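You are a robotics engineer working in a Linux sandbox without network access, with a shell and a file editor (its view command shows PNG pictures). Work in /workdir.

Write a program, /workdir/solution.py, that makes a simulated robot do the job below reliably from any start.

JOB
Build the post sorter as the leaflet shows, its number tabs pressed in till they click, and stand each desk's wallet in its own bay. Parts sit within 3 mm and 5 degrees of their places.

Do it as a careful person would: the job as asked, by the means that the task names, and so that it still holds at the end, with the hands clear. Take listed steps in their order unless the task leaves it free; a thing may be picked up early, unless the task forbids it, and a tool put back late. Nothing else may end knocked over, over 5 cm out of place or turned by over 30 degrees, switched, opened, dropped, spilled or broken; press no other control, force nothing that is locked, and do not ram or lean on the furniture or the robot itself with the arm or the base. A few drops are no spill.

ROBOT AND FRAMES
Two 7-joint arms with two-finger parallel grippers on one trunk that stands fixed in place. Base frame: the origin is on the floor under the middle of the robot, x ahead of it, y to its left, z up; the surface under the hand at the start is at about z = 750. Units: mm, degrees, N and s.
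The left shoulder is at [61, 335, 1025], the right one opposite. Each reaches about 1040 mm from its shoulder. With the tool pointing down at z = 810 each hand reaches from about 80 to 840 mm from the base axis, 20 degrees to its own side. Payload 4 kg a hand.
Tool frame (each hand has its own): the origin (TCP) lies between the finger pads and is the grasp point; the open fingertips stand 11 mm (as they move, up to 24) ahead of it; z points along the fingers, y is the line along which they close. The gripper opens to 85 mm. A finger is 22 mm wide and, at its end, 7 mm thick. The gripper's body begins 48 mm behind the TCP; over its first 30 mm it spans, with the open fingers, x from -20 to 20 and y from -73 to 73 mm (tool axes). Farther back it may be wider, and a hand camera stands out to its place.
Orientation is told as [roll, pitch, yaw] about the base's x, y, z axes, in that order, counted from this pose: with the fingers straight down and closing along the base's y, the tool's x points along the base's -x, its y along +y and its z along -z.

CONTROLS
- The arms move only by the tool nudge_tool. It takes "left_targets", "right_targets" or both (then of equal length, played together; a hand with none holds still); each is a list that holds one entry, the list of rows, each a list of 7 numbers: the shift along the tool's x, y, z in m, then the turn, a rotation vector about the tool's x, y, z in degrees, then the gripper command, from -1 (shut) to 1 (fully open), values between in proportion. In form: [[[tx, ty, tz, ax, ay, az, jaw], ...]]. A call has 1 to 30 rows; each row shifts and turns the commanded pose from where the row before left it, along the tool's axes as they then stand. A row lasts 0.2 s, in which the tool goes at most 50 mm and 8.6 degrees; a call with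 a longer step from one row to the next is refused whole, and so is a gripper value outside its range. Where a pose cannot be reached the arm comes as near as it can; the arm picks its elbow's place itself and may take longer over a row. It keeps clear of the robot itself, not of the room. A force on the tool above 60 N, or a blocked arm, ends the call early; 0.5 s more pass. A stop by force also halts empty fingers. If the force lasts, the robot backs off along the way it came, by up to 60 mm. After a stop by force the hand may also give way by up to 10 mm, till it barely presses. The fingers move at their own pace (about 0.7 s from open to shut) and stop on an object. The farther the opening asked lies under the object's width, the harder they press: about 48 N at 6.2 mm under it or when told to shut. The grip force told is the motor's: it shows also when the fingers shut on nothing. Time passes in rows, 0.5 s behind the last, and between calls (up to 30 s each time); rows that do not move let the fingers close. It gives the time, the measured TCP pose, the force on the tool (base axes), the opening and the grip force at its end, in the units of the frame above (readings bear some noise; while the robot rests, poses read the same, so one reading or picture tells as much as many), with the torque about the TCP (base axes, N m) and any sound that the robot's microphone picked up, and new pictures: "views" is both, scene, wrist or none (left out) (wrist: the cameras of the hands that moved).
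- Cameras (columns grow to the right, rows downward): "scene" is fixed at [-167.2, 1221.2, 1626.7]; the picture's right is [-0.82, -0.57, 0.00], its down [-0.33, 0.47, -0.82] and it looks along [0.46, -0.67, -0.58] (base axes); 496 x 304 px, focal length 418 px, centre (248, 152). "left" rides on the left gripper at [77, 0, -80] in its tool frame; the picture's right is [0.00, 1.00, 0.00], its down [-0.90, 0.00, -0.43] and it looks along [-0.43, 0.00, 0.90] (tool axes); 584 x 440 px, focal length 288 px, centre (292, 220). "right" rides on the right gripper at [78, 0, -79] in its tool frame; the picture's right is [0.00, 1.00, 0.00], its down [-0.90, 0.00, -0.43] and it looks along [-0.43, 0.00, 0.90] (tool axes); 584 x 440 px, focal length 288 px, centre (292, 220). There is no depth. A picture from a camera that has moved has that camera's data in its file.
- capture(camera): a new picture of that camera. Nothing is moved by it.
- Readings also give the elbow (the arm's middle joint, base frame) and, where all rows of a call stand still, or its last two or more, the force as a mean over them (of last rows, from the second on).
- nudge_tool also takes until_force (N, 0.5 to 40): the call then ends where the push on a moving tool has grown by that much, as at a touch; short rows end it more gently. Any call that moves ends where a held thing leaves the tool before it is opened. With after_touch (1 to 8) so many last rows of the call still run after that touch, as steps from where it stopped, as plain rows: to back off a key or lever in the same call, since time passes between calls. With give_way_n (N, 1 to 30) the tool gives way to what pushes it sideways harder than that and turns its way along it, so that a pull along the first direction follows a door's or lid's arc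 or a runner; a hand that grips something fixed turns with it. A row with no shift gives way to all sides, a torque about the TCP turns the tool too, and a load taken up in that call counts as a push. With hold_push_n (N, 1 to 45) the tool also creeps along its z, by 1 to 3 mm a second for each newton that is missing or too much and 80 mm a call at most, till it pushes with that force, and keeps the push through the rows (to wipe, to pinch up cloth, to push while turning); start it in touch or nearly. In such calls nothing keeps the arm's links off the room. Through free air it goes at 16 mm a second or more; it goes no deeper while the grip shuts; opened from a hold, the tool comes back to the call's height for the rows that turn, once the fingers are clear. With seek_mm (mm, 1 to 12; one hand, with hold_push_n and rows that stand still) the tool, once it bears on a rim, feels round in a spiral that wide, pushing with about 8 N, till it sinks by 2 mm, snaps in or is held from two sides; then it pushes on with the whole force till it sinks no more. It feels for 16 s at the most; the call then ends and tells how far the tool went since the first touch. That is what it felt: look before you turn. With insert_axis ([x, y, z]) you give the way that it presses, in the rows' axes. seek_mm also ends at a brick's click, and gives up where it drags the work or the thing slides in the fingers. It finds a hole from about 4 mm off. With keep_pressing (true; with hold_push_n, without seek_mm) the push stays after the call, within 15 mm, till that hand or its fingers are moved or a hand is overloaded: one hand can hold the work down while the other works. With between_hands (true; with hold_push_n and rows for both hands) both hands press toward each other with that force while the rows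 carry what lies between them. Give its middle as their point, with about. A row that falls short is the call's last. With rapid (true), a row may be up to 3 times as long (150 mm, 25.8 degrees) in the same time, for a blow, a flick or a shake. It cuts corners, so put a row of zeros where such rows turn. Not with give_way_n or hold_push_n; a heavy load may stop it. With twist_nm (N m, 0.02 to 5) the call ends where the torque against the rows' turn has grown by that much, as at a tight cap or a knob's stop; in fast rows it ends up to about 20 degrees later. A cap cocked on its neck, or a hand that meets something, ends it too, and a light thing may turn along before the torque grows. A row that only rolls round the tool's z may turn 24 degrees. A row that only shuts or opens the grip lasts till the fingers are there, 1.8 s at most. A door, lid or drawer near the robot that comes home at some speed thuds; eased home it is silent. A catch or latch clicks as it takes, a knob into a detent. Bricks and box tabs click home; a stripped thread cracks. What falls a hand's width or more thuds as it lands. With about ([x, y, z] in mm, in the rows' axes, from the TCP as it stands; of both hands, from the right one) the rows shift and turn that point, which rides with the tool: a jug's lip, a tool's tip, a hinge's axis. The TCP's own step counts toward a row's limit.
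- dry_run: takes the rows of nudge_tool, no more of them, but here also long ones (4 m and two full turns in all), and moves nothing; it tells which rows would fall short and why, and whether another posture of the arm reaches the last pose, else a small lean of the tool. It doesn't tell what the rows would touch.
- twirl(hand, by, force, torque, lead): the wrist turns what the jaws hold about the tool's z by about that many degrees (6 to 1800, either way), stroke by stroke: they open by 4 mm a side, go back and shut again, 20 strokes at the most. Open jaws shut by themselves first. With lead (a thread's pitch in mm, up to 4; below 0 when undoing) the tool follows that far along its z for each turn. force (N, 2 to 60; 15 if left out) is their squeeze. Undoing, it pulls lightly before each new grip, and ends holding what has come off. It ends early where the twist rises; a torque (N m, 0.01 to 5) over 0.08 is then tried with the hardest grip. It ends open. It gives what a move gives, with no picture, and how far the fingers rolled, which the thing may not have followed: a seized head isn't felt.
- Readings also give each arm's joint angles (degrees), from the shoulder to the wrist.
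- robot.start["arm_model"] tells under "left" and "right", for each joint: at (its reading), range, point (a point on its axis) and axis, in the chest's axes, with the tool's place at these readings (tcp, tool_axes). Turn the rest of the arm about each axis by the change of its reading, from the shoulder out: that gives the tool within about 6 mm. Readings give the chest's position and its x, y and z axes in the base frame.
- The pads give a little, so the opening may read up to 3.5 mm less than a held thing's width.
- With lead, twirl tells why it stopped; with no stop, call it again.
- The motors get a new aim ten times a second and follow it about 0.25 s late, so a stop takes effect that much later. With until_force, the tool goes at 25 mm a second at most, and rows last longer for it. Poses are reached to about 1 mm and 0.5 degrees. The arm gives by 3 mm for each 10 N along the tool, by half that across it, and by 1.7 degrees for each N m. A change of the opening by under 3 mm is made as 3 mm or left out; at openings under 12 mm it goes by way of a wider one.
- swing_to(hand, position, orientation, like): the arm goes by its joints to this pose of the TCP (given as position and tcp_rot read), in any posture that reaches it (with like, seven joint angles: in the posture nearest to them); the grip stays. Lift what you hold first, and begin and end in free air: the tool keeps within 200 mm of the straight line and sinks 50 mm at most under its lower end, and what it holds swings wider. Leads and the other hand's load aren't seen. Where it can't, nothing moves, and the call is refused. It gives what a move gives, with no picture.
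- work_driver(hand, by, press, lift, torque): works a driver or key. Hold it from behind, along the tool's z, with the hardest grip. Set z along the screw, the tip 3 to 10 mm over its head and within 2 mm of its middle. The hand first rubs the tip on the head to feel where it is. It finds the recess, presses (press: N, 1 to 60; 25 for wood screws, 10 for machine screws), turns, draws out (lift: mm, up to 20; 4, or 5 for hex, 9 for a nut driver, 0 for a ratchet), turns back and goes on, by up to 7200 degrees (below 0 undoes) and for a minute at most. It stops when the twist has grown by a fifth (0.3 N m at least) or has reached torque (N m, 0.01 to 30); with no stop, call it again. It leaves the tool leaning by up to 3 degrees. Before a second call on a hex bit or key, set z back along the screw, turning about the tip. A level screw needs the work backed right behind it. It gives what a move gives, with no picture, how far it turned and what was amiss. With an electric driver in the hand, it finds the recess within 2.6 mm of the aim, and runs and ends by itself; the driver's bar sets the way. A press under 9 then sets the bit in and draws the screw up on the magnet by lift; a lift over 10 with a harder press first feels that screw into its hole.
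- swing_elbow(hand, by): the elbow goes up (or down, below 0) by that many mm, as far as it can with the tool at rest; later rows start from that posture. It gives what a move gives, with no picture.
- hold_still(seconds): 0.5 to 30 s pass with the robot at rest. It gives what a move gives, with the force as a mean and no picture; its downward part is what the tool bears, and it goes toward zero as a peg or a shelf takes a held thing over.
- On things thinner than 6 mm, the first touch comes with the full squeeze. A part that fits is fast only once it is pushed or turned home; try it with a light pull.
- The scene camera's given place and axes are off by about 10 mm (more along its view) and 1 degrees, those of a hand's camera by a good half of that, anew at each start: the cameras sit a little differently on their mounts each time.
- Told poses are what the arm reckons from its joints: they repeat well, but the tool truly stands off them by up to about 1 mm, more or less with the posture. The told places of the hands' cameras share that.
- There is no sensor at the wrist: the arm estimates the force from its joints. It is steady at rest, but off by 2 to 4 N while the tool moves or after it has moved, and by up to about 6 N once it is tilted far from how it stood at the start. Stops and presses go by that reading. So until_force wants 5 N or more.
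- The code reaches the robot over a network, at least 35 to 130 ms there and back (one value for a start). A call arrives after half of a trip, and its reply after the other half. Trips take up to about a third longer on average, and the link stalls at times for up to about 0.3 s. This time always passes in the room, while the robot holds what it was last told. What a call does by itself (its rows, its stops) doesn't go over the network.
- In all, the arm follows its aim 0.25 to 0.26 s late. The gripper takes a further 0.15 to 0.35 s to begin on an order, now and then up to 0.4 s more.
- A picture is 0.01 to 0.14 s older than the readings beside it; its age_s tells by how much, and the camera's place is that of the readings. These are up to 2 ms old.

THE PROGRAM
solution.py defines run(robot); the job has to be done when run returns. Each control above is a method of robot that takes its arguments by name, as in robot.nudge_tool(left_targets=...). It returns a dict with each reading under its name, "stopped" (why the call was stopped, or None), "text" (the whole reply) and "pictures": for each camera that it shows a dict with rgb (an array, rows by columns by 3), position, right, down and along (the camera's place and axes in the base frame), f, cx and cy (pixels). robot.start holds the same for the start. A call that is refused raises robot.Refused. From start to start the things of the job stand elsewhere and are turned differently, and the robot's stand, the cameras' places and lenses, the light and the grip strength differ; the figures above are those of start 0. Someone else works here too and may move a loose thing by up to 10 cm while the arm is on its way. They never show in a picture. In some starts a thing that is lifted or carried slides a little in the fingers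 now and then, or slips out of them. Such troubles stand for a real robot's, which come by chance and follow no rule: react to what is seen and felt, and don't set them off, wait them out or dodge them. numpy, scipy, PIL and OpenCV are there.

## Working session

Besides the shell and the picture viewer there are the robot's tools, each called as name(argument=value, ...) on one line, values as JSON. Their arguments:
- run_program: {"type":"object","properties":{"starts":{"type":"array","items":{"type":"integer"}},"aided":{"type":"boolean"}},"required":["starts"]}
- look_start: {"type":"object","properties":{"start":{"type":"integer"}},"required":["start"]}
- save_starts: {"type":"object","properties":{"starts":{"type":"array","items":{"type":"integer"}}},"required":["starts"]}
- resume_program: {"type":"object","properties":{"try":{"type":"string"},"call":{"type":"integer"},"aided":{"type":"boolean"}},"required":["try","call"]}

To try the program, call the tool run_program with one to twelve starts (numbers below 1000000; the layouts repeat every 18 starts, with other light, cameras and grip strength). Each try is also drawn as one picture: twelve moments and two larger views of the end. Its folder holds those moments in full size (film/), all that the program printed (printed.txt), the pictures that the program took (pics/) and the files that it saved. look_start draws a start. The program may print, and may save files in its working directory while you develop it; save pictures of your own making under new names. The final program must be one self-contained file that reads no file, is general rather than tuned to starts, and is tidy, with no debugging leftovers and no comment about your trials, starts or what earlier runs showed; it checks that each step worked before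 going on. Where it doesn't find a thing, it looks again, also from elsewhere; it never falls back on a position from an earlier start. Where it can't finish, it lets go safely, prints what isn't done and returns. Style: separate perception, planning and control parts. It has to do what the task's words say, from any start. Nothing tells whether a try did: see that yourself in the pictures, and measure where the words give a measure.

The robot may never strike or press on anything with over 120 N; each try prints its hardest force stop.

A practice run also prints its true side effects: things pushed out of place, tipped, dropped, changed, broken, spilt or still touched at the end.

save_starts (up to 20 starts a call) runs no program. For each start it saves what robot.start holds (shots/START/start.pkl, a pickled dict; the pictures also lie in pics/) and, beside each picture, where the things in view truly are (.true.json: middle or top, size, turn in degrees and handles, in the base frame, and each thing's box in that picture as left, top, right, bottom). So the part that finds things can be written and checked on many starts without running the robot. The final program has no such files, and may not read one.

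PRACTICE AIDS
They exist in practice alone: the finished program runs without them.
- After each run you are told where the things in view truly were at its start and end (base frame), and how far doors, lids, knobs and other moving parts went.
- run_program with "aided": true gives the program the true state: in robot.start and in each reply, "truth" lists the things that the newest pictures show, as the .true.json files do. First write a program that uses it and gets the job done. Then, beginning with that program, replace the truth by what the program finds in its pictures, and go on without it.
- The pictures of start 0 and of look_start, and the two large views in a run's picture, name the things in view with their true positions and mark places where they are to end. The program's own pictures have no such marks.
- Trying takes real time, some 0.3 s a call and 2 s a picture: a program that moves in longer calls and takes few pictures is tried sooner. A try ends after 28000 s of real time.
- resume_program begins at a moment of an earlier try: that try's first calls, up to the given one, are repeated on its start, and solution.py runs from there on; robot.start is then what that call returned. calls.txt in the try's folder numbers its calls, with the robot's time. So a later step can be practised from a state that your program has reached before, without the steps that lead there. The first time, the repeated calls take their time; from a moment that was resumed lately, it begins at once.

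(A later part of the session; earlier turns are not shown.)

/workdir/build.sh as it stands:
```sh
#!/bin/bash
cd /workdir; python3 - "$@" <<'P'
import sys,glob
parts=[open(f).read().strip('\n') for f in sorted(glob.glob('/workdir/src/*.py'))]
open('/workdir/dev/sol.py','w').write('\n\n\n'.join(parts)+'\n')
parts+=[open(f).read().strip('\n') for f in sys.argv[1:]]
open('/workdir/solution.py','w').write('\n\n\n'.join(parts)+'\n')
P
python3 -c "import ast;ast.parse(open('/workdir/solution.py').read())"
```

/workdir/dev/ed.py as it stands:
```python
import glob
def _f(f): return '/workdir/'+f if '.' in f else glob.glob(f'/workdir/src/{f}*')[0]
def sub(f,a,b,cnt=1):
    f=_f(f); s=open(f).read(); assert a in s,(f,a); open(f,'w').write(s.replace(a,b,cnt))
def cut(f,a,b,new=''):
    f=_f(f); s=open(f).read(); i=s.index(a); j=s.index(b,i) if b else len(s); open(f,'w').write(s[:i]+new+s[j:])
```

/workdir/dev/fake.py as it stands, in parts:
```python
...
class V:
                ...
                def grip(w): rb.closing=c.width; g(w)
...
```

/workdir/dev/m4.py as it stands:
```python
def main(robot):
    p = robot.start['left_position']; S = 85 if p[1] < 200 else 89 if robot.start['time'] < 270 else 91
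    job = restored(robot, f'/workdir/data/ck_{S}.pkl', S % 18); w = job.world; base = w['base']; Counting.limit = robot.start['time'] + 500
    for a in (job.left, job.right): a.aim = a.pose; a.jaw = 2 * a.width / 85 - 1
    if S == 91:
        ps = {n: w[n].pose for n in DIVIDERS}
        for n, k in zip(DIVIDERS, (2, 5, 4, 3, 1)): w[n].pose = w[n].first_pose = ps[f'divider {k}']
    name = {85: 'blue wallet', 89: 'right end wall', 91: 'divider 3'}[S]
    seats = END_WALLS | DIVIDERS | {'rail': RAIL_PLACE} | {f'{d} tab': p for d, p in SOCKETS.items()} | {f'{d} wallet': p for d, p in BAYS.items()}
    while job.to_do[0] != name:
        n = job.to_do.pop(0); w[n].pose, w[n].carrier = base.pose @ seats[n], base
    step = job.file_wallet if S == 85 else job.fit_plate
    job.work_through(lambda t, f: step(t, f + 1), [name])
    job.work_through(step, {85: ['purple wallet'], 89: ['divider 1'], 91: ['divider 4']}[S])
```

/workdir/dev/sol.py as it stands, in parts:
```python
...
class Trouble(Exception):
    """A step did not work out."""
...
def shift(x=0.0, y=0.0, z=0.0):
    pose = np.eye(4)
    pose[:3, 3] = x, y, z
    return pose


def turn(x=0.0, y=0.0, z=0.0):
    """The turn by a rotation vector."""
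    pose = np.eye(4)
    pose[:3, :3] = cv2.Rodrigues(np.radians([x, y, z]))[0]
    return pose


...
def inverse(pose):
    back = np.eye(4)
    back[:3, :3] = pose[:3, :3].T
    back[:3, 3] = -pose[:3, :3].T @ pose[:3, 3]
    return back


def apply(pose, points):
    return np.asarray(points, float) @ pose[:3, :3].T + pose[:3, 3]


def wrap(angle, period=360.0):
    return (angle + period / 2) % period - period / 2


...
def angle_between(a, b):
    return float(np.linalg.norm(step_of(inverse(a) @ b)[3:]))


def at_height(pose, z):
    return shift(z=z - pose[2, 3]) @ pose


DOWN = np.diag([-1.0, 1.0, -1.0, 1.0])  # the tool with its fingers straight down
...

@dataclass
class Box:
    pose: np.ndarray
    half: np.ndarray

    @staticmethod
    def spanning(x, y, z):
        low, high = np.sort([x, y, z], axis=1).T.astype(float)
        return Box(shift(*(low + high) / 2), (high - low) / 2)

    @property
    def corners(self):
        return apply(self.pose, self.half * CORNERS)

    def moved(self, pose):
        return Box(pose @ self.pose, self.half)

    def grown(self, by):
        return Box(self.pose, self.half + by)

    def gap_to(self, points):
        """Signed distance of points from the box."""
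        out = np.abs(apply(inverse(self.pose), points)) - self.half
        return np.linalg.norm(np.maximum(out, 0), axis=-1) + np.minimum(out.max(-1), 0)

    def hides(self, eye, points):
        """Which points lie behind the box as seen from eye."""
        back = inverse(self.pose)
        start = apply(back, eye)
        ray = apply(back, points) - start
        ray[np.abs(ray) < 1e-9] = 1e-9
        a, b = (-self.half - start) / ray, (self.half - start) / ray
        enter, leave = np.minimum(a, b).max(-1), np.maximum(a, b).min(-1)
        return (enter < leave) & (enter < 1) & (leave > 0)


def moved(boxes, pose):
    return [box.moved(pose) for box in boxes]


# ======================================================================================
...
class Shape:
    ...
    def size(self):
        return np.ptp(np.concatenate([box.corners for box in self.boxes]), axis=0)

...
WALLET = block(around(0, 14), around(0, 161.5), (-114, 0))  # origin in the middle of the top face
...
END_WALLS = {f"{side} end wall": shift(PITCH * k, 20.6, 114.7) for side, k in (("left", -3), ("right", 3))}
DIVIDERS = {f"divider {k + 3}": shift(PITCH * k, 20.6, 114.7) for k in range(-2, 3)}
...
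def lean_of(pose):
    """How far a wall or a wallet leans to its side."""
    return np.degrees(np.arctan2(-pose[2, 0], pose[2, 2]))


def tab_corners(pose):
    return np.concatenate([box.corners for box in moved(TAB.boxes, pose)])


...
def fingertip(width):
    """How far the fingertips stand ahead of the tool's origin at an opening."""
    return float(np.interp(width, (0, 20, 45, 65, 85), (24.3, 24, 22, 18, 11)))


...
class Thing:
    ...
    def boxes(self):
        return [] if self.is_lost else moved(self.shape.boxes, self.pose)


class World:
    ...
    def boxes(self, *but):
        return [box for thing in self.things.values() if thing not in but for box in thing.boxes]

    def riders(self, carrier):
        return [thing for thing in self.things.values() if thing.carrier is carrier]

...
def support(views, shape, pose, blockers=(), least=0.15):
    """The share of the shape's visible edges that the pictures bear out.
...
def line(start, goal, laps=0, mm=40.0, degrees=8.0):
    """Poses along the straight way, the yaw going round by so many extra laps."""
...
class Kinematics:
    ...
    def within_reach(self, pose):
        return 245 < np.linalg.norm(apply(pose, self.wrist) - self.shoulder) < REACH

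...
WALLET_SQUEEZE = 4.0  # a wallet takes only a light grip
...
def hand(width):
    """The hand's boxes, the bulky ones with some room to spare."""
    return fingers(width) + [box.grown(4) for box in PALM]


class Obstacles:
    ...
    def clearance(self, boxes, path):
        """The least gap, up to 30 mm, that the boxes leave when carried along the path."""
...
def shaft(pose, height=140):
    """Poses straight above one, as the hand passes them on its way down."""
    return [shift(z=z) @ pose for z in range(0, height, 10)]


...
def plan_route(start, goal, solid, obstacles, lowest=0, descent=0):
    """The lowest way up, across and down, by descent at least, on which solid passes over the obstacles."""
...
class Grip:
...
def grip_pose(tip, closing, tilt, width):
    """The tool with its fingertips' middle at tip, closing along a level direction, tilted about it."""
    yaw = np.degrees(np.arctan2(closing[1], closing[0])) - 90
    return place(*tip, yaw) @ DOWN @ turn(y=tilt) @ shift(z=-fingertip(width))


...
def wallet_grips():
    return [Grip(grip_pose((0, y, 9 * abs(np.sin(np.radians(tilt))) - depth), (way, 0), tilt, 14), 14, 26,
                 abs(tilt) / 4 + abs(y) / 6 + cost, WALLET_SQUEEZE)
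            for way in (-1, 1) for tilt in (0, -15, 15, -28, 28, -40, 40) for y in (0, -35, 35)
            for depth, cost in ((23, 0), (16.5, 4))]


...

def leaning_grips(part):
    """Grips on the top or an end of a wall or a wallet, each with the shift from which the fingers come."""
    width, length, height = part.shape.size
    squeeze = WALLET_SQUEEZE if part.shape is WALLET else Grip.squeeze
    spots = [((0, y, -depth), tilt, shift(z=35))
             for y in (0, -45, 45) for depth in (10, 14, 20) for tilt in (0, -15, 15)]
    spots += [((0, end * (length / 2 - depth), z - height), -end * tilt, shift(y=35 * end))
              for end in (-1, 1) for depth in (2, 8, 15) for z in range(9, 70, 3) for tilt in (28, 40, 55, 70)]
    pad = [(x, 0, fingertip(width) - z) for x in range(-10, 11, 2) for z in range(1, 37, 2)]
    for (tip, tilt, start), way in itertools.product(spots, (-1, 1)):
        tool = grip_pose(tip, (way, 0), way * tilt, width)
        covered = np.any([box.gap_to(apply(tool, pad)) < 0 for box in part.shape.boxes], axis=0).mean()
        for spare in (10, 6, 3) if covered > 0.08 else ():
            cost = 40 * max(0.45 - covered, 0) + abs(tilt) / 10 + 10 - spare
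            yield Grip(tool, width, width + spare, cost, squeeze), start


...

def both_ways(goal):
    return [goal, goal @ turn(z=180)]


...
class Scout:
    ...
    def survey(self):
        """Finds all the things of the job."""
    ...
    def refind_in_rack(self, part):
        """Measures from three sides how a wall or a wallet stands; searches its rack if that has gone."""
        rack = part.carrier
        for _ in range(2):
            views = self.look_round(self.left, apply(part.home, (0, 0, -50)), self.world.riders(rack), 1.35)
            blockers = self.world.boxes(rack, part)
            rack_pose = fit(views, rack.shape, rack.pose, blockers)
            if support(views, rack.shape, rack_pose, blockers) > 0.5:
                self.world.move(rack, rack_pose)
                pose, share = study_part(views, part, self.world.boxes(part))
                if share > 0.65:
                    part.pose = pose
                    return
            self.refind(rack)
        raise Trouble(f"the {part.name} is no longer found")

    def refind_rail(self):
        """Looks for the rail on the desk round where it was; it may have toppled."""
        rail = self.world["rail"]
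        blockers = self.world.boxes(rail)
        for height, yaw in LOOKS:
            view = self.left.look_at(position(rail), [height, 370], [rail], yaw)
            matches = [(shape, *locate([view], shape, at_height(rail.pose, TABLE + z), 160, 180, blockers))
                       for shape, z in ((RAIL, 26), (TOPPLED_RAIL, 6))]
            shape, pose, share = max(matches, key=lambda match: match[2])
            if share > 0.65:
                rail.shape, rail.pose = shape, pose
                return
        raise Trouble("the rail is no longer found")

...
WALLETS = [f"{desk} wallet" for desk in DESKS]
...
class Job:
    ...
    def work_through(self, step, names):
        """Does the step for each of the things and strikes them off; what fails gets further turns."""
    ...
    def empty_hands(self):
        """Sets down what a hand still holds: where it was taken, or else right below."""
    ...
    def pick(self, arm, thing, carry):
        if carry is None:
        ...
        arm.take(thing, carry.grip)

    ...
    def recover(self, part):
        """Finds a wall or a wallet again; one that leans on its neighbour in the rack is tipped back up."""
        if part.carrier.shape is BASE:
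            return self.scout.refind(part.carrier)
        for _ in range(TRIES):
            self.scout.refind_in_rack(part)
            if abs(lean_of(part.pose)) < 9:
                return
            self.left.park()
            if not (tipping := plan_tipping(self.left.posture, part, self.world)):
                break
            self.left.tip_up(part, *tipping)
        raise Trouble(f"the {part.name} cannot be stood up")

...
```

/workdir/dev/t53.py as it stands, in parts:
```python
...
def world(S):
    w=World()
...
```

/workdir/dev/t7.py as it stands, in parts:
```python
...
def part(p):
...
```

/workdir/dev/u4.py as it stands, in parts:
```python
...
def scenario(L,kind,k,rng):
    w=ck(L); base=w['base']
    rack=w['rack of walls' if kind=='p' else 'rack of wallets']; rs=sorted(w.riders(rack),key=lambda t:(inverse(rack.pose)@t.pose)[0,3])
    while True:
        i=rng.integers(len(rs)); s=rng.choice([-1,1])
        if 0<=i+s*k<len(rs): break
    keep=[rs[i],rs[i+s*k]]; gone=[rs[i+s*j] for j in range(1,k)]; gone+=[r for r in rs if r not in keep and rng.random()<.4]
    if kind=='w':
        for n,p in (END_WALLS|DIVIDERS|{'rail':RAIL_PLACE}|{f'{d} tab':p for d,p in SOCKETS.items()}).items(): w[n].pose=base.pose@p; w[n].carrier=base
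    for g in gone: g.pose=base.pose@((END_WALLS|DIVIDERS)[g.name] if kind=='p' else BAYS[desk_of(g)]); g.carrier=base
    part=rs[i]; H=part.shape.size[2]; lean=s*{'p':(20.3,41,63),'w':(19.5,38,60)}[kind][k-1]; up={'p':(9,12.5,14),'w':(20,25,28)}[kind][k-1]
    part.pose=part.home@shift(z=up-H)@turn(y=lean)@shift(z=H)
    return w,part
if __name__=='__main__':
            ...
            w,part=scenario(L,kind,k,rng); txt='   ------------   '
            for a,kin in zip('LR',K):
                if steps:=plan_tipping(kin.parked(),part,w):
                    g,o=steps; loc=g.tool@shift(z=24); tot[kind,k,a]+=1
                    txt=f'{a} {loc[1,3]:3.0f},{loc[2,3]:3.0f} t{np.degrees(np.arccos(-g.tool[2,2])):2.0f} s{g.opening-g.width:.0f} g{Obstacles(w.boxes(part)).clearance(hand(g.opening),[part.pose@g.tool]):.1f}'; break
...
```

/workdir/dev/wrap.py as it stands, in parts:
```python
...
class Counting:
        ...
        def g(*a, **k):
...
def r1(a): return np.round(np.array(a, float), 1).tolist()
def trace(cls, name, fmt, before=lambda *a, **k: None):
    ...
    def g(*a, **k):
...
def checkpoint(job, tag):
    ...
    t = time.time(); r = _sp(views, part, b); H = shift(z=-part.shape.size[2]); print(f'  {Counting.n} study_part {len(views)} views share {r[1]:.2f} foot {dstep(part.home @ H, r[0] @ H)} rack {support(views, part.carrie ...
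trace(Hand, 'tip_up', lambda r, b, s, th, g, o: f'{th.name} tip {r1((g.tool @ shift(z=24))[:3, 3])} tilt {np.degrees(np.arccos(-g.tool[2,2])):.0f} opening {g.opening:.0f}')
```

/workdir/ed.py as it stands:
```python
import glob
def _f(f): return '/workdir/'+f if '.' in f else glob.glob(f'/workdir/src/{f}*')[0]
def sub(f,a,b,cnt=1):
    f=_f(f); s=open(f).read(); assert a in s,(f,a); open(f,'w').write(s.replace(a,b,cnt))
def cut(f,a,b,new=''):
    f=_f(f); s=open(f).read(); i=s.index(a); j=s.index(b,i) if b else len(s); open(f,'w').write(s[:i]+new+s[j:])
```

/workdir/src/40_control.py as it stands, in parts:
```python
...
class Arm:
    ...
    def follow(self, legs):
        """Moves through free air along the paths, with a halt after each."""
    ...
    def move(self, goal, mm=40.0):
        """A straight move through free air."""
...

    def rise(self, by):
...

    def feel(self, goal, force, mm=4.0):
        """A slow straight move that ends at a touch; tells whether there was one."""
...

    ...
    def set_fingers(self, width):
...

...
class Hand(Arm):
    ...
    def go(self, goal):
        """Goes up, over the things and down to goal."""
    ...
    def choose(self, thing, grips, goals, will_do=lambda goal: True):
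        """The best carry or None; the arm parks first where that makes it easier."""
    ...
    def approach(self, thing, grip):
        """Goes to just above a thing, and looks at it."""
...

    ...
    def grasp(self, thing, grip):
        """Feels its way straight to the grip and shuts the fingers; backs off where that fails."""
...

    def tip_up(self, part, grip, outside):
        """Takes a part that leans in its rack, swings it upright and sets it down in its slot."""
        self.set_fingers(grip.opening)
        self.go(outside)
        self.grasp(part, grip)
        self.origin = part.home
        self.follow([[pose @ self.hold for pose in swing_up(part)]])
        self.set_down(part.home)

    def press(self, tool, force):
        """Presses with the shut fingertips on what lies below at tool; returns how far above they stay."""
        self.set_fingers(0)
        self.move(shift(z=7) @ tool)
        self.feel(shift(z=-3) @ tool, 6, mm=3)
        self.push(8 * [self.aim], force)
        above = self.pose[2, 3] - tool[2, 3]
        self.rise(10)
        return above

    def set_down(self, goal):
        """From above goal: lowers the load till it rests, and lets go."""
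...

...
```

```bash
cd /workdir && cat > /tmp/e17.py <<'E'
from ed import *
cut('32','def leaning_grips(','def both_ways(goal):','''@dataclass
class Tipping:
    """A way to take a wall or a wallet that leans on its neighbour."""
    approach: list  # poses of the tool, each with the opening from there on
    pose: np.ndarray  # of the part, by the time that the fingers have shut
    grip: Grip


def tippings(part, slant):
    """Ways to take a leaning part by its top or an end, the fingers raising it by slant as they shut."""
    width, length, height = part.shape.size
    squeeze = WALLET_SQUEEZE if part.shape is WALLET else Grip.squeeze
    pose = part.pose @ shift(z=-height) @ turn(y=-slant) @ shift(z=height)
    tan, cos = np.tan(np.radians(slant)), np.cos(np.radians(slant))
    spots = [((0, y, -depth), tilt, shift(z=35))
             for y in (0, -45, 45) for depth in (10, 15, 20) for tilt in (0, -15, 15, -28, 28)]
    spots += [((0, end * (length / 2 - depth), z - height), -end * tilt, shift(y=35 * end)) for end in (-1, 1)
              for depth in (2, 8, 15) for z in range(9, 70, 3) for tilt in (20, 28, 40, 55)]
    pad = [(x, 0, fingertip(width) - z) for x in range(-11, 12, 2) for z in range(0, 37, 2)]

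    def are_on_part(y, up):
        return np.any([box.gap_to(np.c_[0 * y, y, up - height]) < 0 for box in part.shape.boxes], axis=0)

    for (tip, tilt, back), way in itertools.product(spots, (-1, 1)):
        tool = grip_pose(tip, (way, 0), way * tilt, width)
        _, y, up = apply(shift(z=height) @ tool, pad).T
        at_first, at_last = are_on_part(y, up / cos + abs(tan) * width / 2), are_on_part(y, up)
        covered, up = min(at_first.mean(), at_last.mean()), up[at_first | at_last]
        for spare in (10, 6, 3) if covered > 0.1 else ():
            aside, extra = tan * (up.min() + up.max()) / 2, abs(tan) * np.ptp(up) + width / cos - width
            inward = [(pose @ shift(share * aside) @ tool, width + spare + share * extra)
                      for share in np.linspace(1, 0, int(abs(aside) / 6) + 1, endpoint=False)]
            cost = 40 * max(0.45 - covered, 0) + abs(tilt) / 10 + abs(slant) / 4 + 10 - spare
            yield Tipping([(pose @ back @ shift(aside) @ tool, inward[0][1]), *inward], pose,
                          Grip(tool, width, width + spare, cost, squeeze))


def swing_up(part, pose):
    """Poses by which a part turns about its foot, from a leaning pose till it stands over its slot."""
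    foot = shift(z=-part.shape.size[2]) @ DOWN
    over_slot = at_height(part.home @ foot, (pose @ foot)[2, 3] + 3)
    return [step @ inverse(foot) for step in line(pose @ foot, over_slot, degrees=4)]


def plan_tipping(start, part, world):
    """The cheapest tipping that the hand has room for; or None."""
    kinematics, obstacles, lean = start.kinematics, Obstacles(world.boxes(part)), lean_of(part.pose)
    slants = [slant for slant in (0, lean / 2, lean) if abs(slant) < 45]
    too_awkward = []  # for the arm's joints
    for tipping in sorted((one for slant in slants for one in tippings(part, slant)),
                          key=lambda one: one.grip.cost):
        ((outside, opening), (inside, _)), grip = tipping.approach[:2], tipping.grip
        if not kinematics.within_reach(outside) or any(angle_between(outside, one) < 1 for one in too_awkward):
            continue
        path = [pose @ grip.tool for pose in (tipping.pose, *swing_up(part, tipping.pose))]
        if (obstacles.clearance(hand(opening), line(outside, inside, mm=12)) > (grip.opening - grip.width) / 3
                and obstacles.clearance(hand(opening), shaft(outside)) > 3
                and obstacles.clearance(hand(grip.width), path) > 0):
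            there = plan_route(start, outside, hand(opening), Obstacles(world.boxes()))
            if min(there.room, kinematics.follow(there.end.joints, path)[1]) > 3:
                return tipping
            too_awkward.append(outside)
    return None


''')
cut('40','    def tip_up(self','    def press(self','''    def tip_up(self, part, tipping):
        """Takes a part that leans in its rack, swings it upright and sets it down in its slot."""
        (outside, opening), *inward = tipping.approach
        self.set_fingers(opening)
        self.go(outside)
        for tool, opening in inward:
            if self.feel(tool, 9):
                self.move(outside)
                raise Trouble(f"the fingers met something on their way to the {part.name}")
            self.set_fingers(opening)
        part.pose = tipping.pose
        self.grasp(part, tipping.grip)
        self.origin = part.home
        self.follow([[pose @ self.hold for pose in swing_up(part, tipping.pose)]])
        self.set_down(part.home)

''')
sub('50','tip_up(part, *tipping)','tip_up(part, tipping)')
cut('dev/wrap.py',"trace(Hand, 'tip_up'",None,'''_pt = plan_tipping
def plan_tipping(s, part, w):
    t0 = time.time(); t = _pt(s, part, w); g = t and t.grip
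    print(f'  {Counting.n} plan_tipping', t and f'tip {r1((g.tool @ shift(z=24))[:3, 3])} tilt {np.degrees(np.arccos(-g.tool[2,2])):.0f} roll {lean_of(t.pose):.0f} opening {t.approach[0][1]:.0f}/{g.opening:.0f} cost {g.cost:.0f}', f'{time.time() - t0:.0f}s'); return t
''')
cut('dev/u4.py',"                    g,o=steps","; break",'''                    g=steps.grip; loc=g.tool@shift(z=24); tot[kind,k,a]+=1
                    txt=f'{a}{loc[1,3]:3.0f},{loc[2,3]:3.0f} t{np.degrees(np.arccos(-g.tool[2,2])):2.0f} r{abs(lean_of(steps.pose)):2.0f} s{g.opening-g.width:2.0f} c{g.cost:2.0f}\'''')
sub('dev/u4.py',"zip('LR',K)","zip('L',K)")
E
PYTHONPATH=/workdir:$PYTHONPATH python3 /tmp/e17.py && ./build.sh; cd dev; (timeout 500 python3 u4.py 1 > /tmp/o1 2>&1 &) ; timeout 500 python3 u4.py 0 2>&1 | head -30; sleep 20; tail -1 /tmp/o1
```

```text
 0 L  0,-20 t 0 r 0 s10 c 8 | L-82,-76 t55 r20 s10 c11 | L 95,-82 t28 r32 s10 c20 | L 73,-48 t20 r 0 s10 c 7 | L 66,-84 t55 r38 s10 c 6 | L 66,-57 t55 r60 s10 c 6 15
 1 L  0,-20 t 0 r 0 s10 c 8 | L-82,-79 t55 r41 s10 c 6 | L-89,-67 t40 r32 s10 c19 | L-73,-48 t20 r 0 s10 c 7 | L-66,-87 t55 r19 s10 c10 | L-66,-69 t55 r30 s10 c13 17
 2 L 89,-46 t20 r 0 s10 c 7 | L-89,-76 t40 r41 s10 c 8 | L-89,-64 t40 r32 s10 c21 | L-73,-48 t20 r 0 s10 c 7 | L-73,-57 t20 r 0 s10 c12 | L-73,-75 t40 r60 s 3 c15 22
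 3 L  0,-20 t 0 r 0 s 6 c12 | L-82,-73 t20 r 0 s10 c12 | L-89,-67 t40 r32 s10 c19 | L-73,-48 t20 r 0 s10 c 7 | L-66,-84 t55 r38 s10 c 6 | L-66,-57 t55 r60 s10 c 6 15
 4 L  0,-20 t 0 r 0 s10 c 8 | L-82,-73 t20 r 0 s10 c12 |    ------------    | L 73,-48 t20 r 0 s10 c 7 | L 66,-84 t55 r38 s10 c 6 | L 66,-57 t55 r60 s10 c 6 15
 5 L  0,-20 t 0 r 0 s10 c 8 | L-82,-73 t20 r 0 s10 c12 | L-95,-73 t28 r32 s10 c21 | L 73,-48 t20 r 0 s10 c 7 | L 66,-84 t55 r38 s10 c 6 | L 66,-57 t55 r60 s10 c 6 14
 6 L 89,-43 t20 r 0 s10 c 7 | L-82,-64 t55 r41 s10 c 6 | L-95,-73 t28 r32 s10 c21 | L-73,-48 t20 r 0 s10 c 7 | L-73,-87 t40 r38 s10 c 8 |    ------------    19
 7 L  0,-20 t 0 r 0 s 6 c12 | L-82,-73 t20 r 0 s10 c12 | L-89,-67 t40 r32 s10 c19 | L-73,-48 t20 r 0 s10 c 7 | L-66,-84 t55 r38 s10 c 6 | L-66,-57 t55 r60 s10 c 6 15
 8 L  0,-20 t 0 r 0 s10 c 8 |    ------------    |    ------------    | L-73,-48 t20 r 0 s10 c 7 | L-66,-87 t55 r19 s10 c10 | L-66,-57 t55 r60 s10 c 6 17
 9 L  0,-20 t 0 r 0 s10 c 8 | L-82,-73 t20 r 0 s10 c12 | L-89,-67 t40 r32 s10 c19 | L-73,-48 t20 r 0 s10 c 7 | L-66,-84 t55 r38 s10 c 6 | L-66,-57 t55 r60 s10 c 6 14
10 L  0,-20 t 0 r 0 s 6 c12 | L-95,-79 t28 r41 s10 c12 | L-95,-73 t28 r32 s10 c21 | L-73,-48 t20 r 0 s10 c 7 | L-66,-84 t55 r38 s10 c 6 | L-66,-57 t55 r60 s10 c 6 15
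11 L 89,-43 t20 r 0 s10 c 7 | L-82,-73 t20 r 0 s10 c12 | L-95,-70 t28 r63 s10 c12 | L-73,-48 t20 r 0 s10 c 7 | L-73,-57 t20 r 0 s10 c12 |    ------------    15
12 L  0,-20 t 0 r 0 s10 c 8 | L-82,-64 t55 r41 s 6 c10 | L-89,-58 t40 r63 s10 c10 | L-73,-48 t20 r 0 s10 c 7 | L-66,-84 t55 r38 s10 c 6 | L-66,-69 t55 r60 s 3 c12 12
13 L  0,-20 t 0 r 0 s10 c 8 | L-82,-73 t20 r 0 s10 c12 |    ------------    | L 73,-48 t20 r 0 s10 c 7 | L 66,-84 t55 r38 s10 c 6 | L 66,-57 t55 r60 s10 c 6 15
14 L  0,-20 t 0 r 0 s 6 c12 | L-89,-82 t40 r41 s10 c 8 |    ------------    | L-73,-48 t20 r 0 s10 c 7 | L-66,-84 t55 r38 s10 c 6 | L-66,-69 t55 r30 s10 c13 18
15 L 89,-43 t20 r 0 s10 c 7 | L-82,-79 t55 r41 s10 c 6 | L-89,-67 t40 r32 s10 c19 | L-73,-48 t20 r 0 s10 c 7 | L-66,-84 t55 r38 s10 c 6 | L-66,-57 t55 r60 s10 c 6 15
16 L  0,-20 t 0 r 0 s10 c 8 | L-82,-64 t55 r41 s10 c 6 |    ------------    | L 73,-48 t20 r 0 s10 c 7 | L 66,-84 t55 r38 s10 c 6 | L 66,-57 t55 r60 s10 c 6 13
17 L  0,-20 t 0 r 0 s10 c 8 | L-89,-82 t40 r41 s10 c 8 | L-89,-64 t40 r32 s10 c21 | L 73,-48 t20 r 0 s10 c 7 | L 66,-87 t55 r19 s10 c10 | L 66,-69 t55 r30 s10 c13 16
[(('p', 1, 'L'), 18), (('p', 2, 'L'), 17), (('p', 3, 'L'), 13), (('w', 1, 'L'), 18), (('w', 2, 'L'), 18), (('w', 3, 'L'), 16)]
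[(('p', 1, 'L'), 18), (('p', 2, 'L'), 18), (('p', 3, 'L'), 14), (('w', 1, 'L'), 18), (('w', 2, 'L'), 18), (('w', 3, 'L'), 15)]
```

```bash
cd /workdir && cat > /tmp/e18.py <<'E'
from ed import *
cut('32','        if (obstacles.clearance(hand(opening), line(outside, inside','            there = plan_route(start, outside','''        passes = [(opening, line(outside, inside, mm=12) + shaft(outside)), (grip.width, path),
                  *((width, [tool]) for tool, width in tipping.approach)]
        margin = (grip.opening - grip.width) / 3
        if all(obstacles.clearance(hand(width), poses) > margin for width, poses in passes[::-1]):
''')
E
PYTHONPATH=/workdir:$PYTHONPATH python3 /tmp/e18.py && ./build.sh; cd dev; (timeout 500 python3 u4.py 1 > /tmp/o1 2>&1 &) ; timeout 500 python3 u4.py 0 2>&1 | head -30; sleep 20; tail -1 /tmp/o1
```

```text
 0 L-89,-91 t55 r10 s 3 c23 | L-89,-85 t40 r20 s10 c13 | L 95,-82 t28 r32 s10 c20 | L  0,-10 t 0 r10 s10 c12 | L 66,-84 t55 r38 s10 c 6 | L 66,-57 t55 r60 s10 c 6 19
 1 L-95,-91 t40 r20 s 3 c23 | L-82,-79 t55 r41 s10 c 6 | L-89,-67 t40 r32 s10 c19 | L  0,-10 t 0 r10 s10 c12 | L-66,-87 t55 r19 s10 c10 | L-66,-69 t55 r30 s10 c13 19
 2 L-89,-88 t55 r20 s 3 c20 | L-89,-76 t40 r41 s10 c 8 | L-89,-64 t40 r32 s10 c21 | L  0,-10 t 0 r10 s10 c12 | L 79,-102 t28 r 0 s10 c21 | L-73,-75 t40 r60 s 3 c15 27
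 3 L-95,-97 t28 r20 s 3 c20 | L-82,-91 t55 r 0 s10 c16 | L-89,-67 t40 r32 s10 c19 | L  0,-10 t 0 r10 s10 c12 | L-66,-84 t55 r38 s10 c 6 | L-66,-57 t55 r60 s10 c 6 16
 4 L-95,-94 t40 r10 s 3 c26 | L-82,-91 t55 r 0 s10 c16 |    ------------    | L 45,-15 t15 r 0 s 6 c21 | L 66,-84 t55 r38 s10 c 6 | L 66,-57 t55 r60 s10 c 6 19
 5    ------------    | L-82,-91 t55 r 0 s10 c16 | L-95,-73 t28 r32 s10 c21 | L 45,-15 t 0 r 0 s10 c14 | L 66,-84 t55 r38 s10 c 6 | L 66,-57 t55 r60 s10 c 6 16
 6 L-89,-94 t55 r 0 s 3 c27 | L-82,-64 t55 r41 s10 c 6 | L-95,-73 t28 r32 s10 c21 | L  0,-10 t 0 r10 s10 c12 | L-73,-87 t40 r38 s10 c 8 |    ------------    21
 7    ------------    | L-89,-85 t40 r20 s10 c13 | L-89,-67 t40 r32 s10 c19 | L  0,-10 t 0 r10 s10 c12 | L-66,-84 t55 r38 s10 c 6 | L-66,-57 t55 r60 s10 c 6 15
 8 L-95,-91 t40 r20 s 3 c23 |    ------------    |    ------------    | L  0,-10 t 0 r10 s10 c12 | L-66,-87 t55 r19 s10 c10 | L-66,-57 t55 r60 s10 c 6 21
 9 L-95,-97 t28 r20 s 3 c20 | L-89,-91 t40 r 0 s10 c19 | L-89,-67 t40 r32 s10 c19 | L  0,-10 t 0 r10 s10 c12 | L-66,-84 t55 r38 s10 c 6 | L-66,-57 t55 r60 s10 c 6 18
10 L-95,-100 t40 r 0 s 6 c27 | L-95,-76 t28 r41 s10 c12 | L-95,-73 t28 r32 s10 c21 | L  0,-10 t 0 r10 s10 c12 | L-66,-84 t55 r38 s10 c 6 | L-66,-57 t55 r60 s10 c 6 17
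11 L-95,-91 t40 r20 s 3 c23 | L-89,-85 t40 r20 s10 c13 | L-95,-70 t28 r63 s10 c12 | L  0,-10 t 0 r10 s10 c12 | L-66,-99 t55 r 0 s10 c15 |    ------------    22
12 L-95,-91 t40 r20 s 3 c23 | L-82,-67 t55 r41 s 6 c10 | L-89,-58 t40 r63 s10 c10 | L  0,-15 t 0 r 0 s10 c14 | L-66,-84 t55 r38 s10 c 6 | L-66,-69 t55 r60 s 3 c12 16
13    ------------    | L-89,-85 t40 r20 s10 c13 |    ------------    | L  0,-10 t 0 r10 s10 c12 | L 66,-84 t55 r38 s10 c 6 | L 66,-57 t55 r60 s10 c 6 17
14 L-95,-91 t40 r20 s 3 c23 | L-89,-82 t40 r41 s10 c 8 |    ------------    | L  0,-10 t 0 r10 s10 c12 | L-66,-84 t55 r38 s10 c 6 | L-66,-69 t55 r30 s10 c13 18
15 L-95,-91 t40 r20 s 3 c23 | L-82,-79 t55 r41 s10 c 6 | L-89,-67 t40 r32 s10 c19 | L-45,-15 t 0 r 0 s10 c14 | L-66,-84 t55 r38 s10 c 6 | L-66,-57 t55 r60 s10 c 6 18
16    ------------    | L-82,-64 t55 r41 s10 c 6 |    ------------    | L  0,-15 t15 r 0 s 6 c21 | L 66,-84 t55 r38 s10 c 6 | L 66,-57 t55 r60 s10 c 6 17
17 L-95,-97 t28 r20 s 3 c20 | L-89,-82 t40 r41 s10 c 8 | L-89,-64 t40 r32 s10 c21 | L 45,-10 t 0 r10 s10 c12 | L 66,-87 t55 r19 s10 c10 | L 66,-69 t55 r30 s10 c13 17
[(('p', 1, 'L'), 14), (('p', 2, 'L'), 17), (('p', 3, 'L'), 13), (('w', 1, 'L'), 18), (('w', 2, 'L'), 18), (('w', 3, 'L'), 16)]
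[(('p', 1, 'L'), 14), (('p', 2, 'L'), 18), (('p', 3, 'L'), 14), (('w', 1, 'L'), 18), (('w', 2, 'L'), 18), (('w', 3, 'L'), 15)]
```

```bash
cd /workdir && cat > /tmp/e19.py <<'E'
from ed import *
sub('10','''def tab_corners(pose):''','''def leaning(shape, pose, lean):
    """The pose of a wall or a wallet, turned about its foot to its side."""
    return pose @ shift(z=-shape.size[2]) @ turn(y=lean) @ shift(z=shape.size[2])


def tab_corners(pose):''')
sub('32','''part.pose @ shift(z=-height) @ turn(y=-slant) @ shift(z=height)''','''leaning(part.shape, part.pose, -slant)''')
sub('45','''                    part.pose = pose
                    return
''','''                    part.pose = pose
                    return self.measure_neighbours(views, part)
''')
sub('45','''    def refind_rail(self):''','''    def measure_neighbours(self, views, part):
        """The others in a part's rack give a little where it leans on them."""
        for other in self.world.riders(part.carrier):
            if other is not part:
                other.pose = max((leaning(other.shape, other.home, lean) for lean in np.arange(-6, 6.1, 0.5)),
                                 key=lambda pose: support(views, other.shape, pose, self.world.boxes(other)))

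    def refind_rail(self):''')
sub('dev/u4.py',"    return w,part","    keep[1].pose=leaning(keep[1].shape,keep[1].home,s*(4.7 if kind=='p' else 3))\n    return w,part")
E
PYTHONPATH=/workdir:$PYTHONPATH python3 /tmp/e19.py && ./build.sh; cat > dev/m5.py <<'E'
def main(robot):
    Counting.limit = 2200
    job = Job(robot); job.scout.survey(); w = job.world; arm = job.left; base = w['base']
    rng = np.random.default_rng(int(robot.start['left_position'][0] * 10) + SEED)
    def sides(part):
        pitch = 38 if part.shape is WALLET else 33
        xs = [round((inverse(part.home) @ o.pose)[0, 3] / pitch) for o in w.riders(part.carrier) if o is not part]
        return {s: min([x * s for x in xs if x * s > 0], default=9) for s in (-1, 1)}
    def drop(part, grips):
        k = sides(part); s = max(k, key=lambda s: k[s] + rng.random())
        job.pick(arm, part, arm.choose(part, grips, [part.home]))
        arm.rise(40); arm.move(part.home @ shift(s * rng.uniform(4, 6), rng.uniform(-5, 5), 62) @ turn(y=s * 2.5) @ arm.hold)
        arm.load = None; arm.set_fingers(arm.width + 14); arm.rise(50); part.pose = part.home
        checkpoint(job, f'd{Counting.n}')
        _p = plan_tipping; n = []
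        globals()['plan_tipping'] = lambda *a: (n.append(round(lean_of(part.pose))), _p(*a))[1]
        try:
            for attempt in range(3):
                try: job.recover(part); print(f'DROP {part.name} k={k[s]} leans {n} OK'); return True
                except Trouble as t: print(t); job.empty_hands()
        finally: globals()['plan_tipping'] = _p
        print(f'DROP {part.name} k={k[s]} leans {n} FAILED')
    for names, step, grips in ((list(END_WALLS | DIVIDERS), job.fit_plate, plate_grips), (list(WALLETS), job.file_wallet, lambda p: wallet_grips())):
        tests = 0
        while names:
            inner = [n for n in names if max(sides(w[n]).values()) <= 3] if tests < 4 else []
            if not inner and step == job.file_wallet: break
            n = rng.choice(inner or names); names.remove(n)
            if inner:
                tests += 1
                try:
                    if not drop(w[n], grips(w[n])): return
                except Trouble as t: print(t); job.empty_hands()
            job.work_through(step, [n])
SEED = 0
E
./build.sh dev/wrap.py dev/m4.py
```

```text
(no output)
```

resume_program(try="034_start91", call=148)

```text
start 91: the program ran to its end; ended at 386 s after 67 calls; force stops 0; side effects: none; picture: runs/038_start91/film.png
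truly, at the start (base frame, mm): sorter base middle [590.0, 360.0, 766.0], turned -86.0 degrees; bay divider middle [590.0, 787.0, 809.0], turned -111.0 degrees; end wall middle [578.0, 756.0, 809.0], turned -111.0 degrees; bay divider middle [566.0, 726.0, 809.0], turned -111.0 degrees; bay divider middle [554.0, 695.0, 809.0], turned -111.0 degrees; end wall middle [542.0, 664.0, 809.0], turned -111.0 degrees; bay divider middle [530.0, 634.0, 809.0], turned -111.0 degrees; bay divider middle [518.0, 603.0, 809.0], turned -111.0 degrees; comb rail middle [351.0, 635.0, 763.0], turned -97.0 degrees; red post wallet middle [611.0, 56.0, 811.0], turned -88.0 degrees; orange post wallet middle [613.0, -20.0, 811.0], turned -88.0 degrees; yellow post wallet middle [608.0, 170.0, 811.0], turned -88.0 degrees; green post wallet middle [612.0, 18.0, 811.0], turned -88.0 degrees; blue post wallet middle [609.0, 132.0, 811.0], turned -88.0 degrees; purple post wallet middle [610.0, 94.0, 811.0], turned -88.0 degrees; red number tab middle [381.0, 16.0, 757.0], turned -95.0 degrees
truly, at the end (base frame, mm): sorter base middle [590.0, 360.0, 766.0], turned -86.0 degrees; bay divider middle [608.0, 403.0, 811.0], turned -86.0 degrees; end wall middle [602.0, 487.0, 811.0], turned -86.0 degrees; bay divider middle [605.0, 445.0, 811.0], turned -86.0 degrees; bay divider middle [611.0, 361.0, 811.0], turned -86.0 degrees; end wall middle [621.0, 236.0, 811.0], turned -86.0 degrees; bay divider middle [614.0, 320.0, 811.0], turned -86.0 degrees; bay divider middle [518.0, 602.0, 809.0], turned -111.0 degrees; comb rail middle [351.0, 635.0, 763.0], turned -97.0 degrees; red post wallet middle [611.0, 56.0, 811.0], turned -88.0 degrees; orange post wallet middle [613.0,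 -20.0, 811.0], turned -88.0 degrees; yellow post wallet middle [608.0, 170.0, 811.0], turned -88.0 degrees; green post wallet middle [612.0, 18.0, 811.0], turned -88.0 degrees; blue post wallet middle [609.0, 132.0, 811.0], turned -88.0 degrees; purple post wallet middle [610.0, 94.0, 811.0], turned -88.0 degrees; red number tab middle [381.0, 16.0, 757.0], turned -95.0 degrees

real 155 calls 128 {'nudge_tool': 129, 'capture': 6, 'swing_to': 3}
```

```bash
cd /workdir && for d in runs/038_*; do echo == $d; grep -v "confirm_sorter\|swing" $d/trace.txt | cut -c1-170 | head -24; done
```

```text
== runs/038_start91
  70 study_part 3 views share 0.90 foot [-1.2, -4.8, 12.9, -1.6, 41.0, -0.3] rack 0.82 [1.4, 0.1, 0.0, 0.0, 0.0, -0.1] 6s
  72 plan_tipping tip [-0.0, -81.7, -69.9] tilt 55 roll 41 opening 14/14 cost 6 3s
  78 grasp divider 3 left tilt 63 w 4.1/4.0 cost 6 off [0.4, 0.0, 0.2, 0.0, -0.0, 0.0] t=308
  80 lower above 1.1 err [-0.3, 0.4, 1.3, 0.1, 0.0, 0.0] F [0.5, 2.5, 0.9] 
  92 study_part 3 views share 0.87 foot [0.2, 0.6, -0.0, -0.0, -0.1, -0.2] rack 0.78 [1.4, 0.2, 0.0, 0.0, 0.0, -0.1] 6s
  96 confirm divider 3 True [0.2, -0.4, -0.0, 0.0, 0.1, 0.1] sup 0.93
  98 grasp divider 3 left tilt 0 w 4.1/4.0 cost 0 off [-0.5, 0.0, 0.5, 0.0, -0.2, -0.0] t=346
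  105 lower above 0.2 err [-0.3, 0.6, 0.2, 0.3, 0.0, 0.1] F [-4.7, 1.5, 10.0] 
  109 confirm divider 3 True [0.1, 0.1, 0.0, 0.0, 0.0, -0.0] sup 0.95
  115 confirm divider 4 True [0.7, -0.0, -0.0, -0.0, 0.4, 0.4] sup 0.87
  117 grasp divider 4 left tilt 5 w 4.1/4.0 cost 10 off [0.5, 0.0, -0.5, 0.0, 0.1, 0.0] t=372
  124 lower above -0.1 err [0.5, 0.1, -0.1, 0.3, 0.1, -0.1] F [-3.2, 1.9, 7.6] 
  128 confirm divider 4 True [0.1, 0.2, 0.0, 0.0, 0.0, -0.1] sup 0.97
```

```bash
cd /workdir && ./build.sh dev/wrap.py dev/m5.py
```

```text
(no output)
```

run_program(starts=[58,60,61,62])

```text
start 58: the program ran to its end; ended at 866 s after 489 calls; force stops 0; side effects: none; picture: runs/039_start58/film.png
truly, at the start (base frame, mm): sorter base middle [629.0, 326.0, 766.0], turned 2.0 degrees; bay divider middle [602.0, 695.0, 809.0], turned -92.0 degrees; end wall middle [602.0, 662.0, 809.0], turned -92.0 degrees; bay divider middle [601.0, 629.0, 809.0], turned -92.0 degrees; bay divider middle [600.0, 596.0, 809.0], turned -92.0 degrees; end wall middle [599.0, 563.0, 809.0], turned -92.0 degrees; bay divider middle [598.0, 530.0, 809.0], turned -92.0 degrees; bay divider middle [597.0, 497.0, 809.0], turned -92.0 degrees; comb rail middle [406.0, 594.0, 763.0], turned -90.0 degrees; red post wallet middle [707.0, -43.0, 811.0], turned -92.0 degrees; orange post wallet middle [705.0, -119.0, 811.0], turned -92.0 degrees; yellow post wallet middle [712.0, 70.0, 811.0], turned -92.0 degrees; green post wallet middle [706.0, -81.0, 811.0], turned -92.0 degrees; blue post wallet middle [710.0, 32.0, 811.0], turned -92.0 degrees; purple post wallet middle [709.0, -6.0, 811.0], turned -92.0 degrees; red number tab middle [510.0, -101.0, 757.0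], turned -166.0 degrees
truly, at the end (base frame, mm): sorter base middle [629.0, 326.0, 766.0], turned 2.0 degrees; bay divider middle [545.0, 343.0, 811.0], turned 2.0 degrees; end wall middle [503.0, 342.0, 811.0], turned 2.0 degrees; bay divider middle [629.0, 346.0, 811.0], turned 2.0 degrees; bay divider middle [587.0, 345.0, 811.0], turned 2.0 degrees; end wall middle [755.0, 350.0, 811.0], turned 2.0 degrees; bay divider middle [671.0, 347.0, 811.0], turned 2.0 degrees; bay divider middle [713.0, 349.0, 811.0], turned 2.0 degrees; comb rail middle [406.0, 594.0, 763.0], turned -90.0 degrees; red post wallet middle [524.0, 328.0, 827.0], turned -178.0 degrees; orange post wallet middle [705.0, -119.0, 811.0], turned -92.0 degrees; yellow post wallet middle [712.0, 70.0, 811.0], turned -92.0 degrees; green post wallet middle [651.0, 333.0, 827.0], turned -178.0 degrees; blue post wallet middle [692.0, 335.0, 827.0], turned -178.0 degrees; purple post wallet middle [734.0, 336.0, 827.0], turned 2.0 degrees; red number tab middle [510.0, -101.0, 757.0], turned -166.0 degrees
DROP divider 2 k=1 leans [] OK
DROP divider 4 k=1 leans [20] OK
DROP left end wall k=1 leans [] OK
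DROP divider 3 k=2 leans [] OK
DROP blue wallet k=1 leans [] OK
DROP green wallet k=1 leans [] OK
DROP red wallet k=2 leans [] OK
the rack of wallets is no longer found
DROP purple wallet k=3 leans [40] OK
real 1421 calls 489 {'nudge_tool': 1131, 'swing_to': 56, 'capture': 56}

start 60: the program ran to its end; ended at 651 s after 383 calls; force stops 0; side effects: none; picture: runs/039_start60/film.png
truly, at the start (base frame, mm): sorter base middle [457.0, 282.0, 766.0], turned -79.0 degrees; bay divider middle [462.0, 734.0, 809.0], turned -91.0 degrees; end wall middle [461.0, 701.0, 809.0], turned -91.0 degrees; bay divider middle [461.0, 668.0, 809.0], turned -91.0 degrees; bay divider middle [460.0, 635.0, 809.0], turned -91.0 degrees; end wall middle [459.0, 602.0, 809.0], turned -91.0 degrees; bay divider middle [458.0, 569.0, 809.0], turned -91.0 degrees; bay divider middle [457.0, 536.0, 809.0], turned -91.0 degrees; comb rail middle [283.0, 623.0, 763.0], turned -99.0 degrees; red post wallet middle [507.0, -29.0, 811.0], turned -88.0 degrees; orange post wallet middle [510.0, -105.0, 811.0], turned -88.0 degrees; yellow post wallet middle [502.0, 85.0, 811.0], turned -88.0 degrees; green post wallet middle [508.0, -67.0, 811.0], turned -88.0 degrees; blue post wallet middle [504.0, 47.0, 811.0], turned -88.0 degrees; purple post wallet middle [505.0, 9.0, 811.0], turned -88.0 degrees; red number tab middle [281.0, 145.0, 757.0], turned -132.0 degrees
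truly, at the end (base frame, mm): sorter base middle [457.0, 282.0, 766.0], turned -79.0 degrees; bay divider middle [477.0, 286.0, 811.0], turned -79.0 degrees; end wall middle [452.0, 410.0, 811.0], turned -79.0 degrees; bay divider middle [461.0, 369.0, 811.0], turned -79.0 degrees; bay divider middle [469.0, 328.0, 811.0], turned -79.0 degrees; bay divider middle [485.0, 245.0, 811.0], turned -79.0 degrees; bay divider middle [493.0, 204.0, 811.0], turned -79.0 degrees; comb rail middle [283.0, 623.0, 763.0], turned -99.0 degrees; red post wallet middle [443.0, 387.0, 827.0], turned 101.0 degrees; orange post wallet middle [510.0, -105.0, 811.0], turned -88.0 degrees; yellow post wallet middle [502.0, 85.0, 811.0], turned -88.0 degrees; green post wallet middle [467.0, 263.0, 827.0], turned -79.0 degrees; blue post wallet middle [504.0, 47.0, 811.0], turned -88.0 degrees; purple post wallet middle [483.0, 181.0, 827.0], turned -79.0 degrees; red number tab middle [281.0, 145.0, 757.0], turned -132.0 degrees; orange number tab middle [263.0, 410.0, 757.0], turned 14.0 degrees
DROP divider 2 k=1 leans [] OK
DROP left end wall k=1 leans [] OK
DROP divider 4 k=1 leans [] OK
DROP right end wall k=2 leans [] OK
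DROP green wallet k=1 leans [] OK
DROP purple wallet k=1 leans [] OK
DROP red wallet k=2 leans [] OK
real 1058 calls 383 {'nudge_tool': 850, 'swing_to': 14, 'capture': 50}

start 61: the program ran to its end; ended at 888 s after 486 calls; force stops 0; side effects: none; picture: runs/039_start61/film.png
truly, at the start (base frame, mm): sorter base middle [465.0, 349.0, 766.0], turned 9.0 degrees; bay divider middle [506.0, 755.0, 809.0], turned -68.0 degrees; end wall middle [518.0, 724.0, 809.0], turned -68.0 degrees; bay divider middle [530.0, 694.0, 809.0], turned -68.0 degrees; bay divider middle [543.0, 663.0, 809.0], turned -68.0 degrees; end wall middle [555.0, 632.0, 809.0], turned -68.0 degrees; bay divider middle [567.0, 602.0, 809.0], turned -68.0 degrees; bay divider middle [580.0, 571.0, 809.0], turned -68.0 degrees; comb rail middle [359.0, 660.0, 763.0], turned -94.0 degrees; red post wallet middle [675.0, 32.0, 811.0], turned -90.0 degrees; orange post wallet middle [675.0, -44.0, 811.0], turned -90.0 degrees; yellow post wallet middle [674.0, 146.0, 811.0], turned -90.0 degrees; green post wallet middle [675.0, -6.0, 811.0], turned -90.0 degrees; blue post wallet middle [674.0, 108.0, 811.0], turned -90.0 degrees; purple post wallet middle [674.0, 70.0, 811.0], turned -90.0 degrees; red number tab middle [404.0, -110.0, 757.0], turned -148.0 degrees
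truly, at the end (base frame, mm): sorter base middle [465.0, 349.0, 766.0], turned 9.0 degrees; bay divider middle [503.0, 376.0, 811.0], turned 9.0 degrees; end wall middle [586.0, 389.0, 811.0], turned 9.0 degrees; bay divider middle [420.0, 363.0, 811.0], turned 9.0 degrees; bay divider middle [378.0, 357.0, 811.0], turned 9.0 degrees; end wall middle [337.0, 350.0, 811.0], turned 9.0 degrees; bay divider middle [461.0, 370.0, 811.0], turned 9.0 degrees; bay divider middle [544.0, 383.0, 811.0], turned 9.0 degrees; comb rail middle [359.0, 660.0, 763.0], turned -94.0 degrees; red post wallet middle [361.0, 340.0, 827.0], turned -171.0 degrees; orange post wallet middle [675.0, -43.0, 811.0], turned -90.0 degrees; yellow post wallet middle [674.0, 146.0, 811.0], turned -90.0 degrees; green post wallet middle [484.0, 361.0, 827.0], turned -171.0 degrees; blue post wallet middle [526.0, 368.0, 827.0], turned -171.0 degrees; purple post wallet middle [568.0, 373.0, 827.0], turned -171.0 degrees; red number tab middle [404.0, -110.0, 757.0], turned -148.0 degrees
DROP divider 1 k=1 leans [] OK
DROP right end wall k=1 leans [20] OK
DROP divider 2 k=2 leans [] OK
divider 2: the divider 2 is not where it was
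DROP divider 3 k=1 leans [] OK
DROP green wallet k=1 leans [] OK
DROP purple wallet k=1 leans [] OK
DROP blue wallet k=2 leans [] OK
DROP red wallet k=3 leans [40] OK
real 1416 calls 486 {'nudge_tool': 1135, 'swing_to': 44, 'capture': 62}

start 62: the program ran to its end; ended at 736 s after 420 calls; force stops 0; side effects: none; picture: runs/039_start62/film.png
truly, at the start (base frame, mm): sorter base middle [471.0, 239.0, 766.0], turned -90.0 degrees; bay divider middle [517.0, 649.0, 809.0], turned -94.0 degrees; end wall middle [514.0, 616.0, 809.0], turned -94.0 degrees; bay divider middle [511.0, 583.0, 809.0], turned -94.0 degrees; bay divider middle [509.0, 550.0, 809.0], turned -94.0 degrees; end wall middle [506.0, 518.0, 809.0], turned -94.0 degrees; bay divider middle [504.0, 485.0, 809.0], turned -94.0 degrees; bay divider middle [501.0, 452.0, 809.0], turned -94.0 degrees; comb rail middle [350.0, 541.0, 763.0], turned -81.0 degrees; red post wallet middle [567.0, -84.0, 811.0], turned -76.0 degrees; orange post wallet middle [585.0, -158.0, 811.0], turned -76.0 degrees; yellow post wallet middle [539.0, 26.0, 811.0], turned -76.0 degrees; green post wallet middle [576.0, -121.0, 811.0], turned -76.0 degrees; blue post wallet middle [548.0, -11.0, 811.0], turned -76.0 degrees; purple post wallet middle [557.0, -48.0, 811.0], turned -76.0 degrees; red number tab middle [307.0, 154.0, 757.0], turned 161.0 degrees
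truly, at the end (base frame, mm): sorter base middle [471.0, 239.0, 766.0], turned -90.0 degrees; bay divider middle [493.0, 323.0, 811.0], turned -90.0 degrees; end wall middle [493.0, 365.0, 811.0], turned -90.0 degrees; bay divider middle [492.0, 239.0, 811.0], turned -90.0 degrees; bay divider middle [492.0, 281.0, 811.0], turned -90.0 degrees; end wall middle [491.0, 113.0, 811.0], turned -90.0 degrees; bay divider middle [491.0, 155.0, 811.0], turned -90.0 degrees; bay divider middle [492.0, 197.0, 811.0], turned -90.0 degrees; comb rail middle [350.0, 541.0, 763.0], turned -81.0 degrees; red post wallet middle [478.0, 344.0, 827.0], turned -91.0 degrees; orange post wallet middle [585.0, -158.0, 811.0], turned -76.0 degrees; yellow post wallet middle [539.0, 25.0, 811.0], turned -76.0 degrees; green post wallet middle [576.0, -121.0, 811.0], turned -76.0 degrees; blue post wallet middle [477.0, 175.0, 827.0], turned -90.0 degrees; purple post wallet middle [477.0, 132.0, 827.0], turned -91.0 degrees; red number tab middle [307.0, 154.0, 757.0], turned 161.0 degrees
DROP divider 3 k=1 leans [] OK
DROP divider 2 k=2 leans [] OK
DROP divider 5 k=1 leans [] OK
DROP right end wall k=3 leans [] OK
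DROP red wallet k=1 leans [] OK
DROP purple wallet k=2 leans [] OK
DROP blue wallet k=3 leans [-20] OK
real 1205 calls 420 {'swing_to': 28, 'nudge_tool': 957, 'capture': 57}
```

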